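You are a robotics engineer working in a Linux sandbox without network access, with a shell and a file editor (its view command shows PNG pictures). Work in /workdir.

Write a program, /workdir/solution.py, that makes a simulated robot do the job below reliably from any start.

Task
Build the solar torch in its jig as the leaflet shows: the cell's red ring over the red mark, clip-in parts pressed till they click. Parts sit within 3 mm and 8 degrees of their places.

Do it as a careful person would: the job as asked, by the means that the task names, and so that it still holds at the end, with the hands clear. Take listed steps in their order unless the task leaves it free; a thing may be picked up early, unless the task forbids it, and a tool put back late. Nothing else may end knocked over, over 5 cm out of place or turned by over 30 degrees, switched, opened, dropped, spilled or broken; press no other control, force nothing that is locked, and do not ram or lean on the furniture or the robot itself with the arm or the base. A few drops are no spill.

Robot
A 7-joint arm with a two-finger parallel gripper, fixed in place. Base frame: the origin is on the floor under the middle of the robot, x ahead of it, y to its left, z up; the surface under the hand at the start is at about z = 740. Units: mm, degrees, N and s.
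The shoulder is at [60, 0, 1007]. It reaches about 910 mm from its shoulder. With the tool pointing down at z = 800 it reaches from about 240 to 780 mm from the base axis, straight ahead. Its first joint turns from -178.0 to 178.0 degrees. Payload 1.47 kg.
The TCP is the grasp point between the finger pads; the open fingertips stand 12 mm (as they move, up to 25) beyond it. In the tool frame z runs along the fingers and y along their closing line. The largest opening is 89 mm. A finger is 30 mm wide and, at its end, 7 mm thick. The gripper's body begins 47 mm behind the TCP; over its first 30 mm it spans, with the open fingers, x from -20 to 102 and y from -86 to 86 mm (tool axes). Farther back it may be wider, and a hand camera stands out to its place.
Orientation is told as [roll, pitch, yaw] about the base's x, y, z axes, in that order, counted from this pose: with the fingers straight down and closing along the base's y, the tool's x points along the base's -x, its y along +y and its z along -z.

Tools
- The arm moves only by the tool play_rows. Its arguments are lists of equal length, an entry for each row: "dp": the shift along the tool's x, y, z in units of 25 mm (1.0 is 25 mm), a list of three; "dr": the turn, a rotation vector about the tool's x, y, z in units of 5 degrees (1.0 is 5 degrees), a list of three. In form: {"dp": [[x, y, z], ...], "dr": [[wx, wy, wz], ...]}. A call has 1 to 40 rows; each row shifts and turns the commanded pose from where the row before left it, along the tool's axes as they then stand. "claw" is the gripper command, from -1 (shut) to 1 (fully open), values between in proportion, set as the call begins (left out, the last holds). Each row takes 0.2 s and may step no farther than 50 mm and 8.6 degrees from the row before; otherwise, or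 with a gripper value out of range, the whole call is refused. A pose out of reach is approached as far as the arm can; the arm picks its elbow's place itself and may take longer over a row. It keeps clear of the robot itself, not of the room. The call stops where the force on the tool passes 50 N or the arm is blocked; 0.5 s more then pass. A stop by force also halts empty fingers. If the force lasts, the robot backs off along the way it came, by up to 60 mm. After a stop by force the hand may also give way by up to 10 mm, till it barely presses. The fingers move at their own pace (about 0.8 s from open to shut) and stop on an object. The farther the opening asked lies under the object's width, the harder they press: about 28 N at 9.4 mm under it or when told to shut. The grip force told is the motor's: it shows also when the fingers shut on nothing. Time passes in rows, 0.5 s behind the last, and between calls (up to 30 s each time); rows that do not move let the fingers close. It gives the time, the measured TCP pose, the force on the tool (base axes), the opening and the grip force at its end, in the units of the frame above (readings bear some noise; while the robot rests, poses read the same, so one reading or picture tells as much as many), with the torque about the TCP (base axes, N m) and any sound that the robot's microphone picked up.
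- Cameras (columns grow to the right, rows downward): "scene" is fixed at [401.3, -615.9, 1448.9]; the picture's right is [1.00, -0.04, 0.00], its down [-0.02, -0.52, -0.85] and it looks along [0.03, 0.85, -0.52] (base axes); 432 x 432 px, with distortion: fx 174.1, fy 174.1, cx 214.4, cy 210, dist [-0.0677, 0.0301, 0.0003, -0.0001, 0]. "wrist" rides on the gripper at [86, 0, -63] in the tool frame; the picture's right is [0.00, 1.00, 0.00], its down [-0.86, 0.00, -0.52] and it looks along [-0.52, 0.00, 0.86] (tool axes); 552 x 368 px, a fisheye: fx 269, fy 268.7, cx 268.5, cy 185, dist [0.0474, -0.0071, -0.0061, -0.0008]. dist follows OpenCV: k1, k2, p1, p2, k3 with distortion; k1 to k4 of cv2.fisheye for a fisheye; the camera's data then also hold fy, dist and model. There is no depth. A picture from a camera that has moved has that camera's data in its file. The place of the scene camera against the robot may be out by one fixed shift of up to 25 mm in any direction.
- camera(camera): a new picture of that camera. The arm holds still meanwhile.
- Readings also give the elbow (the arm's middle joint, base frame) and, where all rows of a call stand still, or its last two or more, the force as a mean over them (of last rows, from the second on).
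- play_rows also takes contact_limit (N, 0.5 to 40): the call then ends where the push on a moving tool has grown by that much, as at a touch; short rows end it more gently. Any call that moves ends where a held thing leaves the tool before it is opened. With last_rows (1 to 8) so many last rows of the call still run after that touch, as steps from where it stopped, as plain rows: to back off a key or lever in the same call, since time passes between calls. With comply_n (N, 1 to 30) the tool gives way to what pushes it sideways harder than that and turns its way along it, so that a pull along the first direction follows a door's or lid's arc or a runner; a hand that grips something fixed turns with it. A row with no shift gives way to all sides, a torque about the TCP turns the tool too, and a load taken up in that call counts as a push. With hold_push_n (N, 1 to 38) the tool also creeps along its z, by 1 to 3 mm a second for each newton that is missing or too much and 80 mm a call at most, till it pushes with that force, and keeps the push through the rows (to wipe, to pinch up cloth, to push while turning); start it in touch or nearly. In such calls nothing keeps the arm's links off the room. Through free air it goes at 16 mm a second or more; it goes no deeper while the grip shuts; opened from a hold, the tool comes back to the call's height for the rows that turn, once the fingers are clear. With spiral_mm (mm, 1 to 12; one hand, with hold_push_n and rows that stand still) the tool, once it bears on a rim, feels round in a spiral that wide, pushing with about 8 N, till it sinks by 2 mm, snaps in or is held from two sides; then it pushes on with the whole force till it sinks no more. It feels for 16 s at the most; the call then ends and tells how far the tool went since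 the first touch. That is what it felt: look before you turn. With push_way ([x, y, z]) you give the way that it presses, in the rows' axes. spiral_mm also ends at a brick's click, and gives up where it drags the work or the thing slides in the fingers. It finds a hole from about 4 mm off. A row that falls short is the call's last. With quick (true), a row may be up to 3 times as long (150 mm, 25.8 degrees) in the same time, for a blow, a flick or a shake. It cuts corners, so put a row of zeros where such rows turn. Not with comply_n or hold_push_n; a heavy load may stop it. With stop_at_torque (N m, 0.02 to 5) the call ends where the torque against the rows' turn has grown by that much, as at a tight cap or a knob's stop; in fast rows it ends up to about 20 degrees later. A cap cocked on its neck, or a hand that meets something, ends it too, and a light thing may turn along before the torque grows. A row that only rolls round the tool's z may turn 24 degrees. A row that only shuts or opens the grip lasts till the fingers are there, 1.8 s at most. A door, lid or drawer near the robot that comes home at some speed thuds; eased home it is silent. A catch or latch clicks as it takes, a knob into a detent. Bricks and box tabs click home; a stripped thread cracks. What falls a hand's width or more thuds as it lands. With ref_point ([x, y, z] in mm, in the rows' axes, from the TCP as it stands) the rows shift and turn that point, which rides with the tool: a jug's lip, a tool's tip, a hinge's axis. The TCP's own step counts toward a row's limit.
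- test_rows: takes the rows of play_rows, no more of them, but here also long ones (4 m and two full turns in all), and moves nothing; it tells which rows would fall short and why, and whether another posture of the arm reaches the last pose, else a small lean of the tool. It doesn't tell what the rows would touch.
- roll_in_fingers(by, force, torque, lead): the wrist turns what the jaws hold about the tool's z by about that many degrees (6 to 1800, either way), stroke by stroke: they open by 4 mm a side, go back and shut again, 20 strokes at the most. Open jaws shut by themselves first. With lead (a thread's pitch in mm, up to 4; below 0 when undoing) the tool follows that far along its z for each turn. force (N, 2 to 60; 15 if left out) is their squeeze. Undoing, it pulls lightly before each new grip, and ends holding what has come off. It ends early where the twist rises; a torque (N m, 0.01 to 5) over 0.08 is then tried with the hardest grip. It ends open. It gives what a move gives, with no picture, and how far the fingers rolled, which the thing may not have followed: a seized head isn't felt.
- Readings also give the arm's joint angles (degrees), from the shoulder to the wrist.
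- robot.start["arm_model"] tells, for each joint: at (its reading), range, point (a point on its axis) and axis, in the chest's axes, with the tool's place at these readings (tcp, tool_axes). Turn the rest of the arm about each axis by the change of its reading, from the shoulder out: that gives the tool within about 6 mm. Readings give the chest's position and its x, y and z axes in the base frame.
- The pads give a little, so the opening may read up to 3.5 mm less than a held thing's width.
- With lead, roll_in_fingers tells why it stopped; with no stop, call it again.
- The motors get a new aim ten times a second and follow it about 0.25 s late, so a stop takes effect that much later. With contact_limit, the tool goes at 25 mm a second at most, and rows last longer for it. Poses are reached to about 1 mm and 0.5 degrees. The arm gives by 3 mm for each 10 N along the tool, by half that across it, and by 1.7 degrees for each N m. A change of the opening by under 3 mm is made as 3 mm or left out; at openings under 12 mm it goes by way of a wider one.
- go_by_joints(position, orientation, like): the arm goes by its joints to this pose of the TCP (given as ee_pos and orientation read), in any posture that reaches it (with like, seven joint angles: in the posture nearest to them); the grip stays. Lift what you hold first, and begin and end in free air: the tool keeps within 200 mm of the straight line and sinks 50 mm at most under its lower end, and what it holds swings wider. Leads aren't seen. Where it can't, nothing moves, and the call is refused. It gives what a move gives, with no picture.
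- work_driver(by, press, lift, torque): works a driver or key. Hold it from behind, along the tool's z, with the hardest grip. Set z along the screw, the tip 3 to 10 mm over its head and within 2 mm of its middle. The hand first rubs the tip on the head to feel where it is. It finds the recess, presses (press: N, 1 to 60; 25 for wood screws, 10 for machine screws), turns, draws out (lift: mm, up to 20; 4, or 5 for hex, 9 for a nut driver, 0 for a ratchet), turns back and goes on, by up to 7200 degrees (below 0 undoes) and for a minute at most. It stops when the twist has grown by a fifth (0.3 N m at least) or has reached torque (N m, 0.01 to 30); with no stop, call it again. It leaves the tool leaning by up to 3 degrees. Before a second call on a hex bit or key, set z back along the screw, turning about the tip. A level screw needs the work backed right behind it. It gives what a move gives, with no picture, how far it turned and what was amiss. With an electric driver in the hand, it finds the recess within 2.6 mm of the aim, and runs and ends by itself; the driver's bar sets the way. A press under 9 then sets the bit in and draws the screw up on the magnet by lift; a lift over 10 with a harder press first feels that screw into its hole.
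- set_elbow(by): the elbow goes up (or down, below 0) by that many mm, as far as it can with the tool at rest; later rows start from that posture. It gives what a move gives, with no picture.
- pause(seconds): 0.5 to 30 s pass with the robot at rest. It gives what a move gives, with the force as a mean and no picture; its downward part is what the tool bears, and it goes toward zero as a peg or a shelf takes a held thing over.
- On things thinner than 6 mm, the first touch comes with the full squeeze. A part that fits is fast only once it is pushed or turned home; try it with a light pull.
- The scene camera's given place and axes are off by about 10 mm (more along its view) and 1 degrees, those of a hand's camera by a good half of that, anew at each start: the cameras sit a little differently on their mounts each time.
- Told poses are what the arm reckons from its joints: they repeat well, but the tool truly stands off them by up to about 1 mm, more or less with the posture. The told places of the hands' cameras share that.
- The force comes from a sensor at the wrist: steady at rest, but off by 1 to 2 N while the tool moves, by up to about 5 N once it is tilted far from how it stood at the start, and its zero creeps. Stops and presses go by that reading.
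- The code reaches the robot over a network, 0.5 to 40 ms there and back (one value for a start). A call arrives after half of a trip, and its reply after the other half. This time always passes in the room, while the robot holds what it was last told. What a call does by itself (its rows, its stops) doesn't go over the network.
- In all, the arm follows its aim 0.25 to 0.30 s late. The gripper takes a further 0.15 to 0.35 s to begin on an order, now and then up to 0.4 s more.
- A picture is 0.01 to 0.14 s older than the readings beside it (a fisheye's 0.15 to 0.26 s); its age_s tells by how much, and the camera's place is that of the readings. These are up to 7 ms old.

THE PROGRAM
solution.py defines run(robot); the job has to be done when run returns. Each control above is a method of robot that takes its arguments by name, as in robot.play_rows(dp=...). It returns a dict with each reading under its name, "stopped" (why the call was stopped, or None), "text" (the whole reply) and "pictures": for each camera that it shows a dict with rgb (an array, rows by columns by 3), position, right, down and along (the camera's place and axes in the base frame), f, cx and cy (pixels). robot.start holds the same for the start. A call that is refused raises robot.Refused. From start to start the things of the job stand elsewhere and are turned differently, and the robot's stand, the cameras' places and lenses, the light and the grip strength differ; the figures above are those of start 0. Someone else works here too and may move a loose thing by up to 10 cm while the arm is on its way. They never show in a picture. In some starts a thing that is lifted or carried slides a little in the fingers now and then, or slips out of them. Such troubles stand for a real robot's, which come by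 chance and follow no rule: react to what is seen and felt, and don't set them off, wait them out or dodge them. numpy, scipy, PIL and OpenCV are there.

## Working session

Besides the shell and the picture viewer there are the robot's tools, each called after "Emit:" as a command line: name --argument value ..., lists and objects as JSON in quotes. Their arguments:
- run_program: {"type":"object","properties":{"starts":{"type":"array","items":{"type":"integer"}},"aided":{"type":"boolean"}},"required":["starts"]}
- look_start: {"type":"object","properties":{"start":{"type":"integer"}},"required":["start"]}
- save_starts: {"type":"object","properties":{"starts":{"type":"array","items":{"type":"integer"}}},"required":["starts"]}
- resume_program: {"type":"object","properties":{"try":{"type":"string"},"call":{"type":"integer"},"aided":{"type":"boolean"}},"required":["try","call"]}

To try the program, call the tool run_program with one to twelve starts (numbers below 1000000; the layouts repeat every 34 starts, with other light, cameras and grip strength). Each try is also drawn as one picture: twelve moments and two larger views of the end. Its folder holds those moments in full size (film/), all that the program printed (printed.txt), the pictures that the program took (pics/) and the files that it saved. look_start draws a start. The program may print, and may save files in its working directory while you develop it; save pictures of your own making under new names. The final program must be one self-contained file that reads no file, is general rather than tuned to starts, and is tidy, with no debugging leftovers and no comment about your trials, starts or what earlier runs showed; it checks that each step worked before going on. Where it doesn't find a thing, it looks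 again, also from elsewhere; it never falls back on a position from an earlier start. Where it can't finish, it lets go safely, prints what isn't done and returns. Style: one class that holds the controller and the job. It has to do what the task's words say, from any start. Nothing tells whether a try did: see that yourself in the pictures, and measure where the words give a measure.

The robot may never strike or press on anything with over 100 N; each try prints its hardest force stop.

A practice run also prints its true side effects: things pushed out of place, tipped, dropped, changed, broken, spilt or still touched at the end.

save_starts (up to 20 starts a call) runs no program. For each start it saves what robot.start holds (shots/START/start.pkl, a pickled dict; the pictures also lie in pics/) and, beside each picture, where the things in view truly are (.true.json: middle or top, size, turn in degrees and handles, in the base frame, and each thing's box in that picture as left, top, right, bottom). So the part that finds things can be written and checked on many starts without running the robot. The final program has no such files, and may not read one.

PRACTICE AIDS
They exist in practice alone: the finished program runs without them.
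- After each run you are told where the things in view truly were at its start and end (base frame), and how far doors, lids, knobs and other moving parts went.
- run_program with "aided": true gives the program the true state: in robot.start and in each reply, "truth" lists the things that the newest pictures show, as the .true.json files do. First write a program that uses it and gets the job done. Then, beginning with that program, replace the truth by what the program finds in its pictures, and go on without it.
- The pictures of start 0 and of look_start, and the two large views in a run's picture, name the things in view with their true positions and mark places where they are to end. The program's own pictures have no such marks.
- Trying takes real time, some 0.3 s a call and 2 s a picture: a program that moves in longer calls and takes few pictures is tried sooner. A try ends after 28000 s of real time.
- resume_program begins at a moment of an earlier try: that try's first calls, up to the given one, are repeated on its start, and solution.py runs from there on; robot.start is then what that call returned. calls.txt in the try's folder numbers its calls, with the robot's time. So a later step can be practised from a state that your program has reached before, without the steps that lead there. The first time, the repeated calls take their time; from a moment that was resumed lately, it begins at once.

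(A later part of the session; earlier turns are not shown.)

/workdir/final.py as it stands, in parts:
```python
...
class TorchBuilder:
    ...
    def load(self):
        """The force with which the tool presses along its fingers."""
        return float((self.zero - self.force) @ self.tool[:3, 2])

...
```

Emit:
run_program --starts '[1024,1025,1026,1027,1028,1029,1030,1031,1032,1033,1034,1035]'

```text
start 1024: the program ran to its end; ended at 1305 s after 720 calls; force stops 0; side effects: none; picture: runs/083_start1024/film.png
truly, at the start (base frame, mm): green torch shell middle [613.0, 162.0, 751.0], turned -7.0 degrees; switch board middle [720.0, -16.0, 769.0], turned -89.0 degrees; reflector cup middle [620.0, 41.0, 753.0], turned 58.0 degrees; torch lens middle [714.0, -125.0, 766.0], turned -89.0 degrees; torch cell middle [674.0, 54.0, 758.0], turned 91.0 degrees; yellow torch shell middle [623.0, -222.0, 753.0], turned 9.0 degrees; narrow solar panel middle [721.0, 55.0, 764.0], turned -89.0 degrees; lantern globe middle [522.0, 368.0, 777.0], turned -90.0 degrees; mirror disc middle [522.0, 286.0, 748.0], turned -90.0 degrees; lamp core middle [522.0, 443.0, 759.0], turned -82.0 degrees; light bar middle [617.0, 305.0, 769.0], turned -90.0 degrees; light bar middle [617.0, 347.0, 769.0], turned -90.0 degrees; light bar middle [617.0, 389.0, 769.0], turned -90.0 degrees; light bar holder middle [617.0, 368.0, 749.0], turned -90.0 degrees; light bar middle [617.0, 431.0, 769.0], turned -90.0 degrees; thumb bolt middle [723.0, 302.0, 814.0], turned -90.0 degrees
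truly, at the end (base frame, mm): green torch shell middle [557.0, -22.0, 768.0], turned -90.0 degrees; yellow torch shell middle [557.0, -22.0, 793.0], turned -90.0 degrees; narrow solar panel middle [557.0, 15.0, 799.0], turned -90.0 degrees; push button middle [557.0, -37.0, 802.0], turned -144.0 degrees; torch parts holder middle [700.0, -21.0, 759.0], turned -89.0 degrees; blue terminal block middle [552.0, -329.0, 755.0], turned -90.0 degrees; torch leaflet middle [897.0, -71.0, 873.0], turned -90.0 degrees; relay middle [607.0, -329.0, 761.0], turned -90.0 degrees; mirror disc middle [522.0, 286.0, 748.0], turned -90.0 degrees; capacitor middle [662.0, -329.0, 765.0], turned -90.0 degrees; light bar middle [617.0, 305.0, 769.0], turned -90.0 degrees; thumb bolt middle [723.0, 302.0, 814.0], turned -90.0 degrees; grey terminal block middle [607.0, -379.0, 755.0], turned -90.0 degrees; light bar middle [617.0, 347.0, 769.0], turned -90.0 degrees; component holder middle [607.0, -379.0, 746.0], turned -90.0 degrees; capacitor middle [662.0, -379.0, 765.0], turned 90.0 degrees
Trying again: stopped in row 7: the held thing left the tool; the commanded pose is now the measured one.
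Trying again: the push button is not home.
Trying again: the push button is not home.
Trying again: the push button is not home.
Trying again: the push button is not home.
The torch is built.

start 1025: the program ran to its end; ended at 683 s after 338 calls; force stops 0; side effects: none; picture: runs/083_start1025/film.png
truly, at the start (base frame, mm): green torch shell middle [654.0, 245.0, 751.0], turned 3.0 degrees; switch board middle [700.0, 72.0, 769.0], turned -92.0 degrees; reflector cup middle [633.0, 320.0, 753.0], turned -168.0 degrees; torch lens middle [689.0, -37.0, 766.0], turned -92.0 degrees; torch cell middle [658.0, 143.0, 758.0], turned 88.0 degrees; yellow torch shell middle [652.0, -127.0, 753.0], turned -177.0 degrees; narrow solar panel middle [704.0, 142.0, 764.0], turned -92.0 degrees; mirror disc middle [522.0, 386.0, 748.0], turned -90.0 degrees; lantern globe middle [522.0, 468.0, 777.0], turned -90.0 degrees; light bar middle [617.0, 404.0, 769.0], turned -90.0 degrees; thumb bolt middle [723.0, 401.0, 814.0], turned -90.0 degrees; light bar middle [617.0, 446.0, 769.0], turned -90.0 degrees
truly, at the end (base frame, mm): green torch shell middle [558.0, 78.0, 768.0], turned -90.0 degrees; yellow torch shell middle [558.0, 78.0, 793.0], turned -89.0 degrees; narrow solar panel middle [557.0, 115.0, 799.0], turned -89.0 degrees; push button middle [558.0, 63.0, 802.0], turned -109.0 degrees; torch parts holder middle [680.0, 67.0, 759.0], turned -92.0 degrees; torch leaflet middle [876.0, 120.0, 873.0], turned -92.0 degrees; mirror disc middle [522.0, 386.0, 748.0], turned -90.0 degrees; light bar middle [617.0, 404.0, 769.0], turned -90.0 degrees; thumb bolt middle [723.0, 401.0, 814.0], turned -90.0 degrees; light bar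 middle [617.0, 446.0, 769.0], turned -90.0 degrees; component holder middle [607.0, -280.0, 746.0], turned -90.0 degrees; lantern globe middle [522.0, 468.0, 777.0], turned -90.0 degrees; thumb bolt middle [723.0, 453.0, 814.0], turned -90.0 degrees; light bar holder middle [617.0, 467.0, 749.0], turned -90.0 degrees; light bar middle [617.0, 488.0, 769.0], turned -90.0 degrees
The torch is built.

start 1026: the program ran to its end; ended at 692 s after 352 calls; force stops 0; side effects: none; picture: runs/083_start1026/film.png
truly, at the start (base frame, mm): green torch shell middle [487.0, 147.0, 751.0], turned -14.0 degrees; switch board middle [724.0, -14.0, 769.0], turned -93.0 degrees; reflector cup middle [610.0, -41.0, 753.0], turned 56.0 degrees; torch lens middle [711.0, -123.0, 766.0], turned -93.0 degrees; torch cell middle [682.0, 58.0, 758.0], turned 87.0 degrees; yellow torch shell middle [396.0, -161.0, 753.0], turned -174.0 degrees; narrow solar panel middle [729.0, 55.0, 764.0], turned -93.0 degrees; push button middle [641.0, -189.0, 745.0], turned 87.0 degrees; blue terminal block middle [552.0, -329.0, 755.0], turned -90.0 degrees; yellow fuse middle [552.0, -379.0, 755.0], turned -90.0 degrees; relay middle [607.0, -329.0, 761.0], turned -90.0 degrees; green terminal block middle [552.0, -429.0, 755.0], turned 90.0 degrees; grey terminal block middle [607.0, -379.0, 755.0], turned -90.0 degrees; component holder middle [607.0, -379.0, 746.0], turned -90.0 degrees; capacitor middle [662.0, -329.0, 765.0], turned -90.0 degrees; relay middle [607.0, -429.0, 761.0], turned 90.0 degrees
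truly, at the end (base frame, mm): green torch shell middle [558.0, -22.0, 768.0], turned -90.0 degrees; yellow torch shell middle [558.0, -22.0, 793.0], turned -89.0 degrees; narrow solar panel middle [557.0, 15.0, 799.0], turned -89.0 degrees; push button middle [558.0, -36.0, 802.0], turned 13.0 degrees; torch parts holder middle [704.0, -19.0, 759.0], turned -93.0 degrees; torch leaflet middle [884.0, 42.0, 873.0], turned -92.0 degrees; relay middle [607.0, -329.0, 761.0], turned -90.0 degrees; mirror disc middle [522.0, 286.0, 748.0], turned -90.0 degrees; light bar middle [617.0, 305.0, 769.0], turned -90.0 degrees; thumb bolt middle [723.0, 302.0, 814.0], turned -90.0 degrees; light bar middle [617.0, 347.0, 769.0], turned -90.0 degrees; component holder middle [607.0, -379.0, 746.0], turned -90.0 degrees; lantern globe middle [522.0, 368.0, 777.0], turned -90.0 degrees; thumb bolt middle [723.0, 354.0, 814.0], turned -90.0 degrees; light bar holder middle [617.0, 368.0, 749.0], turned -90.0 degrees; light bar middle [617.0, 389.0, 769.0], turned -90.0 degrees
The torch is built.

start 1027: the program ran to its end; ended at 732 s after 365 calls; force stops 0; side effects: none; picture: runs/083_start1027/film.png
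truly, at the start (base frame, mm): green torch shell middle [547.0, 274.0, 751.0], turned -15.0 degrees; reflector cup middle [505.0, 105.0, 753.0], turned 117.0 degrees; torch lens middle [709.0, 24.0, 766.0], turned -90.0 degrees; torch cell middle [673.0, 203.0, 758.0], turned 90.0 degrees; yellow torch shell middle [597.0, -66.0, 753.0], turned 5.0 degrees; narrow solar panel middle [719.0, 203.0, 764.0], turned -90.0 degrees; push button middle [758.0, -59.0, 745.0], turned 23.0 degrees; lantern globe middle [522.0, 518.0, 777.0], turned -90.0 degrees; mirror disc middle [522.0, 436.0, 748.0], turned -90.0 degrees; light bar middle [617.0, 455.0, 769.0], turned -90.0 degrees; lamp core middle [522.0, 593.0, 759.0], turned -82.0 degrees; light bar middle [617.0, 497.0, 769.0], turned -90.0 degrees; light bar middle [617.0, 539.0, 769.0], turned -90.0 degrees; light bar holder middle [617.0, 518.0, 749.0], turned -90.0 degrees; thumb bolt middle [723.0, 452.0, 814.0], turned -90.0 degrees; thumb bolt middle [723.0, 504.0, 814.0], turned -90.0 degrees
truly, at the end (base frame, mm): green torch shell middle [558.0, 128.0, 768.0], turned -90.0 degrees; torch lens middle [558.0, 52.0, 780.0], turned -90.0 degrees; yellow torch shell middle [558.0, 128.0, 793.0], turned -90.0 degrees; narrow solar panel middle [557.0, 165.0, 799.0], turned -89.0 degrees; push button middle [558.0, 113.0, 802.0], turned -7.0 degrees; torch parts holder middle [697.0, 128.0, 759.0], turned -90.0 degrees; torch leaflet middle [892.0, 112.0, 873.0], turned -92.0 degrees; blue terminal block middle [552.0, -179.0, 755.0], turned -90.0 degrees; relay middle [607.0, -179.0, 761.0], turned -90.0 degrees; mirror disc middle [522.0, 436.0, 748.0], turned -90.0 degrees; capacitor middle [662.0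, -179.0, 765.0], turned -90.0 degrees; light bar middle [617.0, 455.0, 769.0], turned -90.0 degrees; thumb bolt middle [723.0, 452.0, 814.0], turned -90.0 degrees; grey terminal block middle [607.0, -229.0, 755.0], turned -90.0 degrees; light bar middle [617.0, 497.0, 769.0], turned -90.0 degrees; component holder middle [607.0, -229.0, 746.0], turned -90.0 degrees
Trying again: the green shell does not sit right in the fingers.
The torch is built.

start 1028: the program ran to its end; ended at 652 s after 331 calls; force stops 0; side effects: none; picture: runs/083_start1028/film.png
truly, at the start (base frame, mm): green torch shell middle [494.0, 153.0, 751.0], turned 7.0 degrees; switch board middle [695.0, -15.0, 769.0], turned -94.0 degrees; reflector cup middle [736.0, 139.0, 753.0], turned 104.0 degrees; torch lens middle [679.0, -123.0, 766.0], turned -94.0 degrees; torch cell middle [656.0, 58.0, 758.0], turned 86.0 degrees; yellow torch shell middle [610.0, -233.0, 753.0], turned 174.0 degrees; narrow solar panel middle [702.0, 55.0, 764.0], turned -94.0 degrees; push button middle [723.0, -171.0, 745.0], turned -124.0 degrees; torch parts holder middle [675.0, -19.0, 759.0], turned -94.0 degrees; blue terminal block middle [552.0, -329.0, 755.0], turned -90.0 degrees; relay middle [607.0, -329.0, 761.0], turned -90.0 degrees; capacitor middle [662.0, -329.0, 765.0], turned -90.0 degrees; yellow fuse middle [552.0, -379.0, 755.0], turned -90.0 degrees; mirror disc middle [522.0, 286.0, 748.0], turned -90.0 degrees
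truly, at the end (base frame, mm): green torch shell middle [558.0, -22.0, 768.0], turned -90.0 degrees; torch lens middle [558.0, -98.0, 780.0], turned -90.0 degrees; yellow torch shell middle [558.0, -22.0, 793.0], turned -90.0 degrees; narrow solar panel middle [557.0, 15.0, 799.0], turned -89.0 degrees; push button middle [558.0, -37.0, 802.0], turned 163.0 degrees; torch parts holder middle [675.0, -19.0, 759.0], turned -94.0 degrees; torch leaflet middle [896.0, -9.0, 873.0], turned -89.0 degrees; blue terminal block middle [552.0, -329.0, 755.0], turned -90.0 degrees; relay middle [607.0, -329.0, 761.0], turned -90.0 degrees; mirror disc middle [522.0, 286.0, 748.0], turned -90.0 degrees; capacitor middle [662.0, -329.0, 765.0], turned -90.0 degrees; light bar middle [617.0, 305.0, 769.0], turned -90.0 degrees; thumb bolt middle [723.0, 302.0, 814.0], turned -90.0 degrees; yellow fuse middle [552.0, -379.0, 755.0], turned -90.0 degrees; grey terminal block middle [607.0, -379.0, 755.0], turned -90.0 degrees; light bar middle [617.0, 347.0, 769.0], turned -90.0 degrees
The torch is built.

start 1029: the program ran to its end; ended at 740 s after 375 calls; force stops 0; side effects: none; picture: runs/083_start1029/film.png
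truly, at the start (base frame, mm): green torch shell middle [628.0, 264.0, 751.0], turned 5.0 degrees; switch board middle [689.0, 81.0, 769.0], turned -84.0 degrees; reflector cup middle [604.0, 28.0, 760.0], turned -180.0 degrees; torch lens middle [692.0, -28.0, 766.0], turned -84.0 degrees; torch cell middle [638.0, 146.0, 758.0], turned 96.0 degrees; yellow torch shell middle [544.0, -119.0, 753.0], turned -17.0 degrees; narrow solar panel middle [684.0, 151.0, 764.0], turned -84.0 degrees; torch parts holder middle [670.0, 74.0, 759.0], turned -84.0 degrees; mirror disc middle [522.0, 386.0, 748.0], turned -90.0 degrees; light bar middle [617.0, 405.0, 769.0], turned -90.0 degrees; thumb bolt middle [723.0, 402.0, 814.0], turned -90.0 degrees; lantern globe middle [522.0, 468.0, 777.0], turned -90.0 degrees; blue terminal block middle [552.0, -229.0, 755.0], turned -90.0 degrees; light bar middle [617.0, 447.0, 769.0], turned -90.0 degrees; relay middle [607.0, -229.0, 761.0], turned -90.0 degrees; torch leaflet middle [866.0, 69.0, 873.0], turned -93.0 degrees
truly, at the end (base frame, mm): green torch shell middle [557.0, 78.0, 768.0], turned -90.0 degrees; torch lens middle [557.0, 3.0, 780.0], turned -90.0 degrees; yellow torch shell middle [557.0, 78.0, 793.0], turned -90.0 degrees; narrow solar panel middle [557.0, 115.0, 799.0], turned -90.0 degrees; push button middle [557.0, 64.0, 802.0], turned -107.0 degrees; torch parts holder middle [670.0, 74.0, 759.0], turned -84.0 degrees; torch leaflet middle [866.0, 69.0, 873.0], turned -93.0 degrees; blue terminal block middle [552.0, -229.0, 755.0], turned -90.0 degrees; relay middle [607.0, -229.0, 761.0], turned -90.0 degrees; mirror disc middle [522.0, 386.0, 748.0], turned -90.0 degrees; capacitor middle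 [662.0, -229.0, 765.0], turned -90.0 degrees; light bar middle [617.0, 405.0, 769.0], turned -90.0 degrees; thumb bolt middle [723.0, 402.0, 814.0], turned -90.0 degrees; yellow fuse middle [552.0, -279.0, 755.0], turned -90.0 degrees; grey terminal block middle [607.0, -279.0, 755.0], turned -90.0 degrees; light bar middle [617.0, 447.0, 769.0], turned -90.0 degrees
Trying again: the yellow shell is no longer where it was.
The torch is built.

start 1030: the program ran to its end; ended at 636 s after 334 calls; force stops 0; side effects: none; picture: runs/083_start1030/film.png
truly, at the start (base frame, mm): green torch shell middle [491.0, 51.0, 751.0], turned 4.0 degrees; switch board middle [700.0, -120.0, 769.0], turned -91.0 degrees; reflector cup middle [599.0, -239.0, 753.0], turned -140.0 degrees; torch lens middle [690.0, -229.0, 766.0], turned -91.0 degrees; torch cell middle [657.0, -49.0, 758.0], turned 89.0 degrees; yellow torch shell middle [433.0, -330.0, 753.0], turned 179.0 degrees; narrow solar panel middle [704.0, -50.0, 764.0], turned -91.0 degrees; push button middle [485.0, -173.0, 745.0], turned -22.0 degrees; torch parts holder middle [680.0, -125.0, 759.0], turned -91.0 degrees; mirror disc middle [522.0, 186.0, 748.0], turned -90.0 degrees; light bar middle [617.0, 205.0, 769.0], turned -90.0 degrees; lantern globe middle [522.0, 268.0, 777.0], turned -90.0 degrees; thumb bolt middle [723.0, 202.0, 814.0], turned -90.0 degrees; light bar middle [617.0, 247.0, 769.0], turned -90.0 degrees; thumb bolt middle [723.0, 254.0, 814.0], turned -90.0 degrees; light bar holder middle [617.0, 268.0, 749.0], turned -90.0 degrees
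truly, at the end (base frame, mm): green torch shell middle [558.0, -122.0, 768.0], turned -90.0 degrees; yellow torch shell middle [558.0, -122.0, 793.0], turned -90.0 degrees; narrow solar panel middle [558.0, -85.0, 799.0], turned -91.0 degrees; push button middle [558.0, -137.0, 802.0], turned -99.0 degrees; torch parts holder middle [680.0, -125.0, 759.0], turned -91.0 degrees; torch leaflet middle [857.0, -178.0, 873.0], turned -92.0 degrees; mirror disc middle [522.0, 186.0, 748.0], turned -90.0 degrees; light bar middle [617.0, 205.0, 769.0], turned -90.0 degrees; thumb bolt middle [723.0, 202.0, 814.0], turned -90.0 degrees; light bar middle [617.0, 247.0, 769.0], turned -90.0 degrees; component holder middle [607.0, -479.0, 746.0], turned -90.0 degrees; lantern globe middle [522.0, 268.0, 777.0], turned -90.0 degrees; thumb bolt middle [723.0, 254.0, 814.0], turned -90.0 degrees; light bar holder middle [617.0, 268.0, 749.0], turned -90.0 degrees; light bar middle [617.0, 289.0, 769.0], turned -90.0 degrees
The torch is built.

start 1031: the program ran to its end; ended at 817 s after 407 calls; force stops 0; side effects: none; picture: runs/083_start1031/film.png
truly, at the start (base frame, mm): green torch shell middle [280.0, -481.0, 751.0], turned -77.0 degrees; switch board middle [59.0, -682.0, 769.0], turned -176.0 degrees; reflector cup middle [50.0, -579.0, 753.0], turned 119.0 degrees; torch lens middle [-50.0, -681.0, 766.0], turned -176.0 degrees; torch cell middle [126.0, -632.0, 758.0], turned 4.0 degrees; yellow torch shell middle [-136.0, -639.0, 753.0], turned 105.0 degrees; narrow solar panel middle [129.0, -678.0, 764.0], turned -176.0 degrees; push button middle [88.0, -484.0, 753.0], turned 115.0 degrees; lantern globe middle [468.0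, -472.0, 777.0], turned 180.0 degrees; mirror disc middle [386.0, -472.0, 748.0], turned -180.0 degrees; lamp core middle [543.0, -472.0, 759.0], turned -172.0 degrees; light bar middle [404.0, -567.0, 769.0], turned -180.0 degrees; light bar middle [446.0, -567.0, 769.0], turned -180.0 degrees; light bar middle [488.0, -567.0, 769.0], turned -180.0 degrees; thumb bolt middle [401.0, -673.0, 814.0], turned -180.0 degrees; thumb bolt middle [453.0, -673.0, 814.0], turned -180.0 degrees
truly, at the end (base frame, mm): green torch shell middle [78.0, -508.0, 768.0], turned -180.0 degrees; yellow torch shell middle [78.0, -508.0, 793.0], turned -179.0 degrees; narrow solar panel middle [115.0, -507.0, 799.0], turned -179.0 degrees; push button middle [63.0, -508.0, 802.0], turned 12.0 degrees; torch parts holder middle [53.0, -662.0, 759.0], turned -176.0 degrees; torch leaflet middle [115.0, -847.0, 873.0], turned -180.0 degrees; relay middle [-230.0, -557.0, 761.0], turned 180.0 degrees; mirror disc middle [386.0, -472.0, 748.0], turned -180.0 degrees; capacitor middle [-230.0, -612.0, 765.0], turned -180.0 degrees; light bar middle [404.0, -567.0, 769.0], turned -180.0 degrees; thumb bolt middle [401.0, -673.0, 814.0], turned -180.0 degrees; light bar middle [446.0, -567.0, 769.0], turned -180.0 degrees; component holder middle [-280.0, -557.0, 746.0], turned -180.0 degrees; capacitor middle [-280.0, -612.0, 765.0], turned 0.0 degrees; lantern globe middle [468.0, -472.0, 777.0], turned 180.0 degrees; thumb bolt middle [453.0, -673.0, 814.0], turned -180.0 degrees
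Trying again: the switch board has slipped.
The torch is built.

start 1032: the program ran to its end; ended at 661 s after 337 calls; force stops 0; side effects: none; picture: runs/083_start1032/film.png
truly, at the start (base frame, mm): green torch shell middle [233.0, -502.0, 751.0], turned -113.0 degrees; switch board middle [33.0, -667.0, 769.0], turned 180.0 degrees; reflector cup middle [10.0, -584.0, 753.0], turned 99.0 degrees; torch lens middle [-76.0, -659.0, 766.0], turned 180.0 degrees; torch cell middle [103.0, -623.0, 758.0], turned 0.0 degrees; yellow torch shell middle [-156.0, -477.0, 753.0], turned 119.0 degrees; narrow solar panel middle [103.0, -669.0, 764.0], turned 180.0 degrees; mirror disc middle [336.0, -472.0, 748.0], turned -180.0 degrees; lantern globe middle [418.0, -472.0, 777.0], turned 180.0 degrees; light bar middle [354.0, -567.0, 769.0], turned -180.0 degrees; thumb bolt middle [351.0, -673.0, 814.0], turned -180.0 degrees; light bar middle [396.0, -567.0, 769.0], turned -180.0 degrees; thumb bolt middle [403.0, -673.0, 814.0], turned -180.0 degrees; light bar middle [438.0, -567.0, 769.0], turned -180.0 degrees; light bar holder middle [417.0, -567.0, 749.0], turned -180.0 degrees; lamp core middle [493.0, -472.0, 759.0], turned -172.0 degrees
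truly, at the end (base frame, mm): green torch shell middle [27.0, -507.0, 768.0], turned 180.0 degrees; yellow torch shell middle [27.0, -507.0, 793.0], turned -180.0 degrees; narrow solar panel middle [64.0, -507.0, 799.0], turned -179.0 degrees; push button middle [12.0, -507.0, 802.0], turned 143.0 degrees; torch parts holder middle [27.0, -647.0, 759.0], turned 180.0 degrees; torch leaflet middle [-75.0, -830.0, 873.0], turned -175.0 degrees; relay middle [-280.0, -557.0, 761.0], turned 180.0 degrees; mirror disc middle [336.0, -472.0, 748.0], turned -180.0 degrees; capacitor middle [-280.0, -612.0, 765.0], turned -180.0 degrees; light bar middle [354.0, -567.0, 769.0], turned -180.0 degrees; thumb bolt middle [351.0, -673.0, 814.0], turned -180.0 degrees; grey terminal block middle [-329.0, -557.0, 755.0], turned 180.0 degrees; component holder middle [-330.0, -557.0, 746.0], turned -180.0 degrees; capacitor middle [-330.0, -612.0, 765.0], turned 0.0 degrees; light bar middle [396.0, -567.0, 769.0], turned -180.0 degrees; lantern globe middle [418.0, -472.0, 777.0], turned 180.0 degrees
The torch is built.

start 1033: the program ran to its end; ended at 694 s after 340 calls; force stops 0; side effects: none; picture: runs/083_start1033/film.png
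truly, at the start (base frame, mm): green torch shell middle [318.0, -591.0, 751.0], turned -87.0 degrees; switch board middle [128.0, -667.0, 769.0], turned 176.0 degrees; reflector cup middle [371.0, -542.0, 753.0], turned -7.0 degrees; torch lens middle [19.0, -651.0, 766.0], turned 176.0 degrees; torch cell middle [201.0, -628.0, 758.0], turned -4.0 degrees; yellow torch shell middle [-56.0, -475.0, 753.0], turned 70.0 degrees; narrow solar panel middle [197.0, -674.0, 764.0], turned 176.0 degrees; push button middle [35.0, -560.0, 745.0], turned -18.0 degrees; blue terminal block middle [-179.0, -502.0, 755.0], turned 180.0 degrees; relay middle [-180.0, -557.0, 761.0], turned 180.0 degrees; yellow fuse middle [-229.0, -502.0, 755.0], turned 180.0 degrees; grey terminal block middle [-229.0, -557.0, 755.0], turned 180.0 degrees; capacitor middle [-180.0, -612.0, 765.0], turned -180.0 degrees; green terminal block middle [-280.0, -502.0, 755.0], turned 0.0 degrees; component holder middle [-230.0, -557.0, 746.0], turned -180.0 degrees; capacitor middle [-230.0, -612.0, 765.0], turned 0.0 degrees
truly, at the end (base frame, mm): green torch shell middle [128.0, -507.0, 768.0], turned -180.0 degrees; yellow torch shell middle [128.0, -507.0, 793.0], turned -180.0 degrees; narrow solar panel middle [165.0, -507.0, 799.0], turned -179.0 degrees; push button middle [113.0, -507.0, 802.0], turned -31.0 degrees; torch parts holder middle [124.0, -647.0, 759.0], turned 176.0 degrees; torch leaflet middle [203.0, -833.0, 873.0], turned -179.0 degrees; blue terminal block middle [-179.0, -502.0, 755.0], turned 180.0 degrees; relay middle [-180.0, -557.0, 761.0], turned 180.0 degrees; mirror disc middle [436.0, -472.0, 748.0], turned -180.0 degrees; capacitor middle [-180.0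, -612.0, 765.0], turned -180.0 degrees; light bar middle [454.0, -567.0, 769.0], turned -180.0 degrees; thumb bolt middle [451.0, -673.0, 814.0], turned -180.0 degrees; grey terminal block middle [-229.0, -557.0, 755.0], turned 180.0 degrees; light bar middle [496.0, -567.0, 769.0], turned -180.0 degrees; component holder middle [-230.0, -557.0, 746.0], turned -180.0 degrees; capacitor middle [-230.0, -612.0, 765.0], turned 0.0 degrees
The torch is built.

start 1034: the program ran to its end; ended at 675 s after 341 calls; force stops 0; side effects: none; picture: runs/083_start1034/film.png
truly, at the start (base frame, mm): green torch shell middle [332.0, -490.0, 751.0], turned -73.0 degrees; switch board middle [115.0, -674.0, 769.0], turned 174.0 degrees; reflector cup middle [79.0, -518.0, 761.0], turned -5.0 degrees; torch lens middle [7.0, -655.0, 766.0], turned 174.0 degrees; torch cell middle [189.0, -637.0, 758.0], turned -6.0 degrees; yellow torch shell middle [-87.0, -593.0, 753.0], turned 90.0 degrees; narrow solar panel middle [184.0, -683.0, 764.0], turned 174.0 degrees; push button middle [34.0, -622.0, 759.0], turned -153.0 degrees; torch parts holder middle [112.0, -653.0, 759.0], turned 174.0 degrees
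truly, at the end (base frame, mm): green torch shell middle [127.0, -507.0, 768.0], turned 180.0 degrees; yellow torch shell middle [127.0, -507.0, 793.0], turned -180.0 degrees; narrow solar panel middle [164.0, -507.0, 799.0], turned -179.0 degrees; push button middle [112.0, -507.0, 802.0], turned 121.0 degrees; torch parts holder middle [112.0, -653.0, 759.0], turned 174.0 degrees; torch leaflet middle [105.0, -837.0, 873.0], turned -177.0 degrees; mirror disc middle [436.0, -472.0, 748.0], turned -180.0 degrees; light bar middle [454.0, -567.0, 769.0], turned -180.0 degrees; thumb bolt middle [451.0, -673.0, 814.0], turned -180.0 degrees; light bar middle [496.0, -567.0, 769.0], turned -180.0 degrees; lantern globe middle [518.0, -472.0, 777.0], turned 180.0 degrees; thumb bolt middle [503.0, -673.0, 814.0], turned -180.0 degrees; light bar holder middle [517.0, -567.0, 749.0], turned -180.0 degrees; light bar middle [538.0, -567.0, 769.0], turned -180.0 degrees
The torch is built.

start 1035: the program ran to its end; ended at 783 s after 386 calls; force stops 0; side effects: none; picture: runs/083_start1035/film.png
truly, at the start (base frame, mm): green torch shell middle [148.0, -450.0, 751.0], turned -54.0 degrees; switch board middle [27.0, -694.0, 769.0], turned -179.0 degrees; reflector cup middle [45.0, -596.0, 753.0], turned -104.0 degrees; torch lens middle [-82.0, -687.0, 766.0], turned -179.0 degrees; torch cell middle [96.0, -648.0, 758.0], turned 1.0 degrees; yellow torch shell middle [-171.0, -626.0, 753.0], turned -112.0 degrees; narrow solar panel middle [97.0, -695.0, 764.0], turned -179.0 degrees; push button middle [152.0, -584.0, 745.0], turned 75.0 degrees; torch parts holder middle [21.0, -674.0, 759.0], turned -179.0 degrees; thumb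 bolt middle [351.0, -673.0, 814.0], turned -180.0 degrees; torch leaflet middle [-4.0, -834.0, 873.0], turned -180.0 degrees; mirror disc middle [336.0, -472.0, 748.0], turned -180.0 degrees; light bar middle [354.0, -567.0, 769.0], turned -180.0 degrees; thumb bolt middle [403.0, -673.0, 814.0], turned -180.0 degrees; light bar middle [396.0, -567.0, 769.0], turned -180.0 degrees; lantern globe middle [418.0, -472.0, 777.0], turned 180.0 degrees
truly, at the end (base frame, mm): green torch shell middle [28.0, -507.0, 768.0], turned 180.0 degrees; yellow torch shell middle [28.0, -507.0, 793.0], turned -180.0 degrees; narrow solar panel middle [65.0, -507.0, 799.0], turned -180.0 degrees; push button middle [13.0, -508.0, 802.0], turned -30.0 degrees; torch parts holder middle [21.0, -674.0, 759.0], turned -179.0 degrees; torch leaflet middle [-4.0, -834.0, 873.0], turned -180.0 degrees; relay middle [-280.0, -557.0, 761.0], turned 180.0 degrees; mirror disc middle [336.0, -472.0, 748.0], turned -180.0 degrees; capacitor middle [-280.0, -612.0, 765.0], turned -180.0 degrees; light bar middle [354.0, -567.0, 769.0], turned -180.0 degrees; thumb bolt middle [351.0, -673.0, 814.0], turned -180.0 degrees; light bar middle [396.0, -567.0, 769.0], turned -180.0 degrees; component holder middle [-330.0, -557.0, 746.0], turned -180.0 degrees; capacitor middle [-330.0, -612.0, 765.0], turned 0.0 degrees; lantern globe middle [418.0, -472.0, 777.0], turned 180.0 degrees; thumb bolt middle [403.0, -673.0, 814.0], turned -180.0 degrees
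Trying again: stopped in row 5: the held thing left the tool; the commanded pose is now the measured one.
Trying again: stopped in row 8: the held thing left the tool; the commanded pose is now the measured one.
Trying again: the yellow shell is no longer where it was.
The torch is built.
```

```bash
cd /workdir && cmp solution.py final_083.py && wc -l solution.py && grep -nE "open\(|truth|pickle|imwrite|imread|np\.load|np\.save" solution.py; ls runs | grep ^083; ls runs/083_start1024 runs/083_start1024/film; for d in runs/083_start*; do echo "== $d"; cat $d/printed.txt | head -30; done
```

```text
1900 solution.py
083_start1024
083_start1025
083_start1026
083_start1027
083_start1028
083_start1029
083_start1030
083_start1031
083_start1032
083_start1033
083_start1034
083_start1035
runs/083_start1024:
calls.txt
film
film.png
pics
printed.txt
solution.py

runs/083_start1024/film:
00_0s.png
01_37s.png
02_92s.png
03_157s.png
04_226s.png
05_316s.png
06_437s.png
07_601s.png
08_795s.png
09_980s.png
10_1150s.png
11_1305s.png
== runs/083_start1024
Trying again: stopped in row 7: the held thing left the tool; the commanded pose is now the measured one.
Trying again: the push button is not home.
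Trying again: the push button is not home.
Trying again: the push button is not home.
Trying again: the push button is not home.
The torch is built.
== runs/083_start1025
The torch is built.
== runs/083_start1026
The torch is built.
== runs/083_start1027
Trying again: the green shell does not sit right in the fingers.
The torch is built.
== runs/083_start1028
The torch is built.
== runs/083_start1029
Trying again: the yellow shell is no longer where it was.
The torch is built.
== runs/083_start1030
The torch is built.
== runs/083_start1031
Trying again: the switch board has slipped.
The torch is built.
== runs/083_start1032
The torch is built.
== runs/083_start1033
The torch is built.
== runs/083_start1034
The torch is built.
== runs/083_start1035
Trying again: stopped in row 5: the held thing left the tool; the commanded pose is now the measured one.
Trying again: stopped in row 8: the held thing left the tool; the commanded pose is now the measured one.
Trying again: the yellow shell is no longer where it was.
The torch is built.
```

View /workdir/runs/083_start1024/film.png

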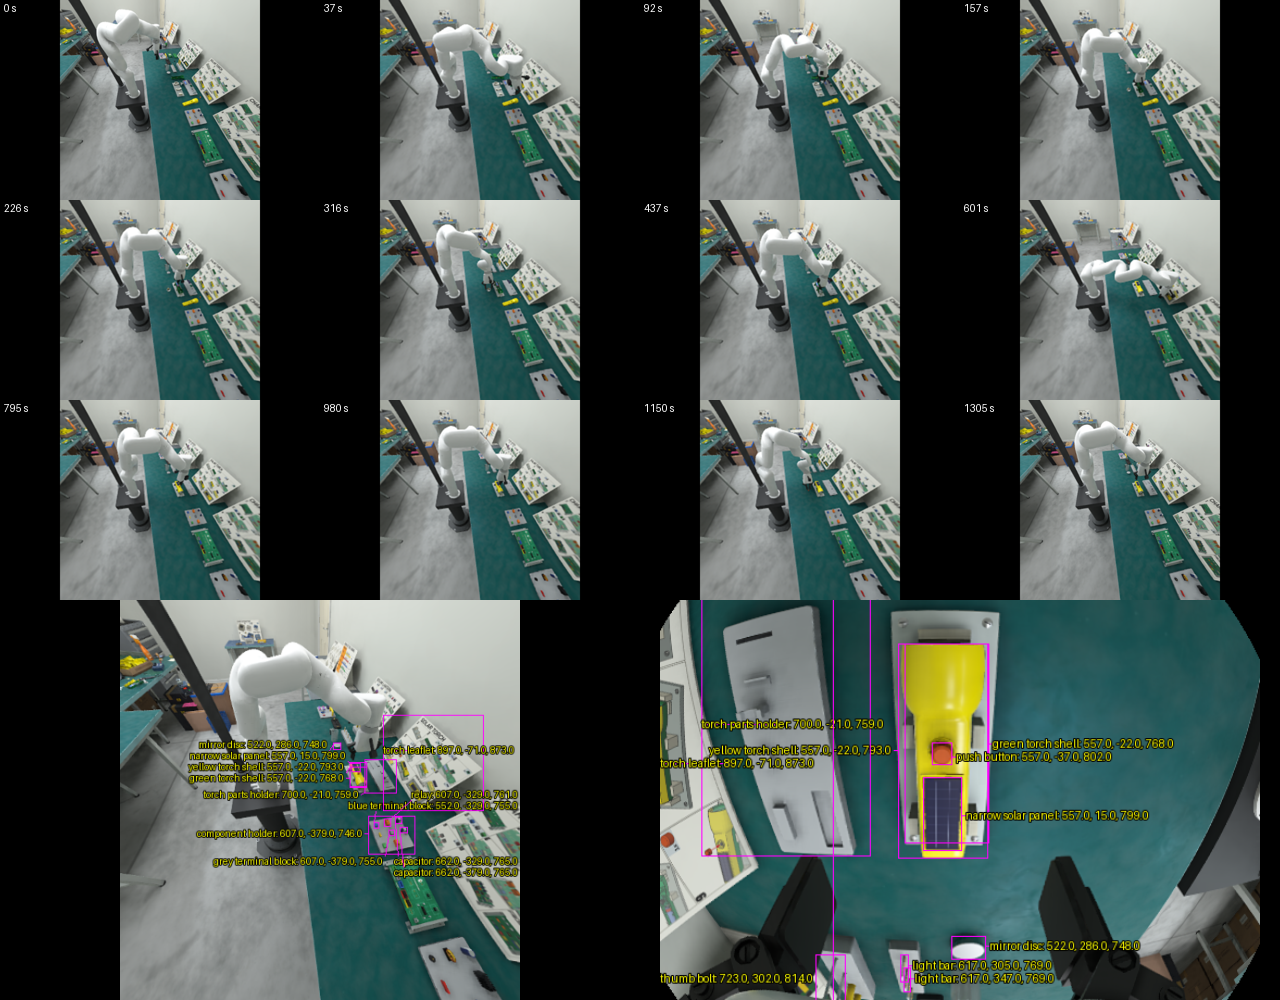

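```bash
cd /workdir && cat verify.py | head -60; ls runs/083_start1025/pics | head -100; head -20 runs/083_start1025/calls.txt; cat runs/083_start1025/pics/$(ls runs/083_start1025/pics | grep json | sed -n 5p)
```

```text
import pickle,glob,sys
import numpy as np
names=['torch cell','switch board','reflector cup','torch lens','yellow torch shell','narrow solar panel','push button']
for p in sys.argv[1].split(','):
  for r in sorted(glob.glob(f'/workdir/runs/{p}*/log.pkl')):
    d=pickle.load(open(r,'rb')); T={}
    for e in d['log']:
        for t in e['truth'] or []: T[t['name']]=t
    g=T['green torch shell']
    if '-k' in sys.argv: print(g); break
    m=np.array(g['centre']); a=np.radians(g['yaw']); R=np.array([[np.cos(a),np.sin(a),0],[-np.sin(a),np.cos(a),0],[0,0,1]])
    print(r.split('/')[3][:3]+r.split('/')[3][9:],*['%s(%.0f %.0f %.0f|%.0f)'%(n.split()[-1][:4],*(R@(np.array(T[n]['centre'])-m)),(T[n]['yaw']-g['yaw']+180)%360-180) for n in names if n in T])
    del d
000_scene.json
000_scene.png
000_wrist.json
000_wrist.png
004_wrist.json
004_wrist.png
007_wrist.json
007_wrist.png
009_wrist.json
009_wrist.png
012_wrist.json
012_wrist.png
014_wrist.json
014_wrist.png
017_wrist.json
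017_wrist.png
019_wrist.json
019_wrist.png
022_wrist.json
022_wrist.png
024_wrist.json
024_wrist.png
027_wrist.json
027_wrist.png
029_wrist.json
029_wrist.png
032_wrist.json
032_wrist.png
048_wrist.json
048_wrist.png
053_wrist.json
053_wrist.png
064_wrist.json
064_wrist.png
076_wrist.json
076_wrist.png
079_wrist.json
079_wrist.png
083_wrist.json
083_wrist.png
092_wrist.json
092_wrist.png
116_wrist.json
116_wrist.png
119_wrist.json
119_wrist.png
123_wrist.json
123_wrist.png
132_wrist.json
132_wrist.png
146_wrist.json
146_wrist.png
148_wrist.json
148_wrist.png
150_wrist.json
150_wrist.png
153_wrist.json
153_wrist.png
161_wrist.json
161_wrist.png
181_wrist.json
181_wrist.png
183_wrist.json
183_wrist.png
186_wrist.json
186_wrist.png
191_wrist.json
191_wrist.png
201_wrist.json
201_wrist.png
219_wrist.json
219_wrist.png
221_wrist.json
221_wrist.png
225_wrist.json
225_wrist.png
234_wrist.json
234_wrist.png
257_wrist.json
257_wrist.png
259_wrist.json
259_wrist.png
261_wrist.json
261_wrist.png
266_wrist.json
266_wrist.png
274_wrist.json
274_wrist.png
300_wrist.json
300_wrist.png
302_wrist.json
302_wrist.png
306_wrist.json
306_wrist.png
316_wrist.json
316_wrist.png
338_wrist.json
338_wrist.png
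340_wrist.json
340_wrist.png
1 3.6 s go_by_joints
2 5.4 s play_rows
3 5.4 s camera
4 11.2 s play_rows
5 11.2 s camera
6 14.4 s play_rows
7 14.4 s camera
8 16.4 s play_rows
9 16.4 s camera
10 20.0 s play_rows
11 20.0 s camera
12 22.0 s play_rows
13 22.0 s camera
14 26.2 s play_rows
15 26.2 s camera
16 28.2 s play_rows
17 28.2 s camera
18 31.4 s play_rows
19 31.4 s camera
20 37.6 s play_rows
{"position": [548.9, 82.1, 936.7], "right": [-1.0, 0.0071, 0.0043], "down": [0.0073, 0.9983, 0.0575], "along": [-0.0038, 0.0575, -0.9984], "f": 269.0, "cx": 268.5, "cy": 185.0, "fy": 268.7, "dist": [0.0474, -0.0071, -0.0061, -0.0008], "model": "fisheye", "age_s": 0.206}
```

```bash
cd /workdir && sed -n 1700,1900p solution.py
```

```text
        self.travel(shift(z=spec.hover + 22) @ seat @ inverse(held.frame), 25)
        for count, (dx, dy) in enumerate(SEARCH):
            self.check_held()
            goal = seat @ shift(dx, dy) @ inverse(held.frame)
            self.zero = self.force.copy()
            if self.feel(shift(z=spec.hover) @ goal, step=3):
                raise Miss(f"the {held.name} met something over its seat")
            self.align(shift(z=spec.hover) @ goal)
            self.zero = self.force.copy()
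            self.feel(shift(z=-2.5) @ goal)
            self.check_grip()
            height = (self.tool @ held.frame)[2, 3] - seat[2, 3]
            tips = apply(self.tool, [(x, 0, tip_depth(self.gap)) for x in (-15, 15)])[:, 2].min() - self.torch[2, 3]
            if height < gate or (spec.ledge is not None and -2.6 < tips - spec.ledge < 1.2 + 0.25 * count):
                self.move(shift(z=0.4) @ self.tool)
                self.where[held.name] = seat
                return True
            self.move(shift(z=spec.hover + 5 - height) @ self.tool, 3)
        return False

    def take(self, name):
        """Finds a part and picks it up. If the fingers lack room, it first moves a loose neighbour or the part."""
        grip = self.plan_grip(name, self.find(name))
        for other in LOOSE:
            if grip.merit < 1 and other != name and other in self.where and other not in self.done:
                if self.plan_grip(name, self.where[name], other).merit > grip.merit + 0.7:
                    self.put_away(other)
                    grip = self.plan_grip(name, self.find(name))
        if name in self.astray and (grip.room < 0 or len(self.failed) > 2) and self.push_free(name):
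            grip = self.plan_grip(name, self.find(name))
        self.pick(name, grip)

    def put_away(self, name):
        self.pick(name, self.plan_grip(name, self.find(name)))
        self.set_aside()

    def fetch(self, name):
        """Takes a part in a grip that can set it in the torch."""
        for _ in range(8):
            self.take(name)
            if self.holding.direct:
                return
            self.set_aside()
        raise Trouble(f"the {name} could not be turned for the torch")

    # ---------------------------------------------------------------------------- the assembly

    def lies_in(self, name, room):
        """Whether a part was last seen in a box round the jig, or close by it."""
        return name in self.where and distance(gather([([room], self.jig)]), gather([(FIGURES[name].bulk, pose())]),
                                               self.where[name]) < 8

    def clear_jig(self):
        """Puts aside the small parts that lie on the jig or close by it."""
        for name in ("reflector", "push button"):
            if self.lies_in(name, JIG_ROOM):
                self.put_away(name)
        self.feel_height()

    def measure_torch(self, shell):
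        """Looks where the torch stands, as it has a little play in the jig, and returns the picture."""
        self.set_gap(OPEN)
        view = self.view_of(apply(self.torch, (20, 0, 0)), heading(self.torch) + 180, 65)
        inside = [(PARTS[name].figure, self.torch @ PARTS[name].seat) for name in self.done
                  if list(PARTS).index(name) > list(PARTS).index(shell)]
        target = self.target(PARTS[shell].figure, self.torch, (1.5, 1.5, 0, 0, 0, 0.7))
        fit = self.fit([view], [target], (4, 2.5, 2), inside)
        if fit.score > 0.4:
            self.torch = fit.frame
        return view

    def insert(self, name):
        if not self.lower_into(self.torch @ PARTS[name].seat, PARTS[name].gate):
            raise Miss(f"the {name} does not go into its seat")
        self.vacant.clear()
        self.release()

    def lies_in_seat(self, name, frame, height):
        """Whether a part's frame is that of its seat, or stands straight over it by no more than a height."""
        off = inverse(self.torch @ PARTS[name].seat) @ frame
        skew = min(np.linalg.norm(turn_vector((off @ like)[:3, :3])) for like in PARTS[name].likes)
        limit = {"push button": 10, "reflector": 4}.get(name, 6)
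        return np.linalg.norm(off[:2, 3]) < 2.5 and off[2, 3] < height and skew < limit

    def stands_home(self, name):
        """Touches a part from above, presses a clip-in part till it clicks, and tells whether it is down."""
        spec, down = PARTS[name], True
        for x, top, yaw in spec.tops:
            height = first = self.touch(self.torch @ hand((x, 0, top + tip_depth(0)), yaw))
            if spec.clips and height < 9:
                height -= self.press(36)
            self.move(shift(z=14) @ self.tool, 5)
            down &= abs(height) < 1.7
            if first < -3.5 and x == spec.tops[0][0]:
                self.vacant.append(self.torch @ spec.seat)
        return down and (self.snaps > 0 or not spec.clips)

    def shows_seated(self, view, name):
        """Whether a picture shows a part in its seat."""
        seat, screens = self.torch @ PARTS[name].seat, [(GREEN, self.torch)] * (name != "green shell")
        fit = self.fit([view], [self.target(PARTS[name].figure, seat, (2, 2, 1, 1, 4, 4))], (5, 3, 2), screens)
        return fit.score > 0.5 and self.lies_in_seat(name, fit.frame, 2)

    def looks_home(self, name):
        """Looks at the torch, and tells whether a loose part lies in its seat, and the cell the right way round."""
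        view = self.measure_torch("yellow shell" if "yellow shell" in self.done + [name] else "green shell")
        if name == "cell":
            return self.ring_ahead([view], self.torch @ PARTS[name].seat)
        return PARTS[name].clips or self.shows_seated(view, name)

    def review(self):
        """Looks whether the loose parts in the open torch are still seated; else it takes their steps back."""
        self.shaken, loose = False, [name for name in self.done[1:] if not PARTS[name].clips]
        if loose and not self.lies_in("yellow shell", TORCH_ROOM):
            view = self.measure_torch("green shell")
            for name in loose:
                if not self.shows_seated(view, name):
                    print(f"Going back: the {name} has left its seat.")
                    self.astray.update(loose[loose.index(name):])
                    del self.done[self.done.index(name):]
                    return False
        return True

    def install(self, name):
        """Sets a part in the torch, unless it has come to lie there already, and checks that it is home."""
        there = name in self.astray and self.lies_in_seat(name, self.find(name), 7 if PARTS[name].clips else 1.7)
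        in_the_way = {"reflector": "lens", "yellow shell": "yellow shell"}.get(name)
        if not there and self.lies_in(in_the_way, TORCH_ROOM):
            self.put_away(in_the_way)
        in_sight = there or not self.lies_in(name, TORCH_ROOM)
        if in_sight and (self.shaken or name == "yellow shell") and not self.review():
            return
        if not there:
            self.fetch(name)
            self.insert(name)
        if not (self.stands_home(name) and (self.looks_home(name) or there)):
            self.astray.add(name)
            if there and name == "push button" and not self.snaps:      # only one of its ends clips in
                self.where[name] = self.where[name] @ turned_over(BUTTON)
            raise Miss(f"the {name} is not home")
        self.done.append(name)
        self.where.update({other: self.torch @ PARTS[other].seat for other in self.done})

    def assemble(self):
        """Fits the parts in the leaflet's order."""
        for _ in range(3 * len(PARTS)):
            self.snaps, self.vacant = 0, []
            self.attempt(self.install, list(PARTS)[len(self.done)])
            if len(self.done) == len(PARTS):
                return
        raise Trouble("parts keep leaving their seats")

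    # --------------------------------------------------------------------------------- the job

    def set_up(self):
        """Finds the jig, sets the camera up on it and surveys the bench."""
        self.find_jig()
        self.survey(self.calibrate())

    def free_hand(self):
        """Lays down what the hand still holds and draws it back from the bench."""
        held = self.holding
        if held is not None and not self.pinches():
            lost = self.tool @ held.frame
            self.where[held.name] = pose((*lost[:2, 3], self.table), heading(lost)) @ PARTS[held.name].rest
            self.astray.add(held.name)
            self.holding = None
        self.draw_back()
        self.mind_elbow()
        if self.holding is not None:
            self.set_aside()

    def attempt(self, step, *arguments):
        """Does a step; after a mishap it frees the hand and begins the step anew."""
        for _ in range(12):
            try:
                self.free_hand()
                return step(*arguments)
            except (Miss, self.robot.Refused) as mishap:
                print(f"Trying again: {mishap}.")
                self.shaken = True
        raise Trouble("a step failed again and again")

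    def build(self):
        """Does the job. However it ends, the hand lays down what it holds and draws clear."""
        try:
            self.attempt(self.set_up)
            self.attempt(self.clear_jig)
            self.assemble()
            print("The torch is built.")
        except Exception as trouble:
            print(f"Stopped: {trouble}. Not fitted: {', '.join(name for name in PARTS if name not in self.done)}.")
        try:
            self.attempt(self.set_gap, OPEN)
            self.move(shift(z=50) @ self.tool)
        except (Trouble, self.robot.Refused) as trouble:
            print(f"The hand could not be drawn clear: {trouble}.")


def run(robot):
    TorchBuilder(robot).build()
```

```bash
cd /workdir && cat > openpics.py <<'E'
import glob,json,cv2,numpy as np,sys
tiles=[];ends=[]
for d in sorted(glob.glob('runs/083_start*')):
    js=sorted(glob.glob(d+'/pics/*_wrist.json'),key=lambda p:int(p.split('/')[-1].split('_')[0]))
    C=[json.load(open(j)) for j in js]
    last=C[-1]; best=None
    for j,c in zip(js,C):
        if np.linalg.norm(np.array(c['position'])-last['position'])<15 and np.dot(c['right'],last['right'])>0.99:
            im=cv2.imread(j[:-4]+'png'); h=cv2.cvtColor(im,cv2.COLOR_BGR2HSV)[60:260,230:310]
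            y=((h[...,0]>20)&(h[...,0]<36)&(h[...,1]>120)).mean()
            if y<0.15: best=(j,im)
    j,im=best
    t=cv2.resize(im[10:330,205:335],None,fx=1.65,fy=1.65,interpolation=cv2.INTER_CUBIC)
    cv2.putText(t,d[-4:]+' '+j.split('/')[-1][:3],(3,16),0,0.55,(255,255,255),2); tiles.append(t)
    t=cv2.resize(cv2.imread(js[-1][:-4]+'png')[10:330,205:335],None,fx=1.65,fy=1.65,interpolation=cv2.INTER_CUBIC)
    cv2.putText(t,d[-4:],(3,16),0,0.55,(255,255,255),2); ends.append(t)
cv2.imwrite('check_open083.png',np.vstack([np.hstack(tiles[:6]),np.hstack(tiles[6:])]))
cv2.imwrite('check_end083.png',np.vstack([np.hstack(ends[:6]),np.hstack(ends[6:])]))
E
python3 openpics.py
```

```text
(no output)
```

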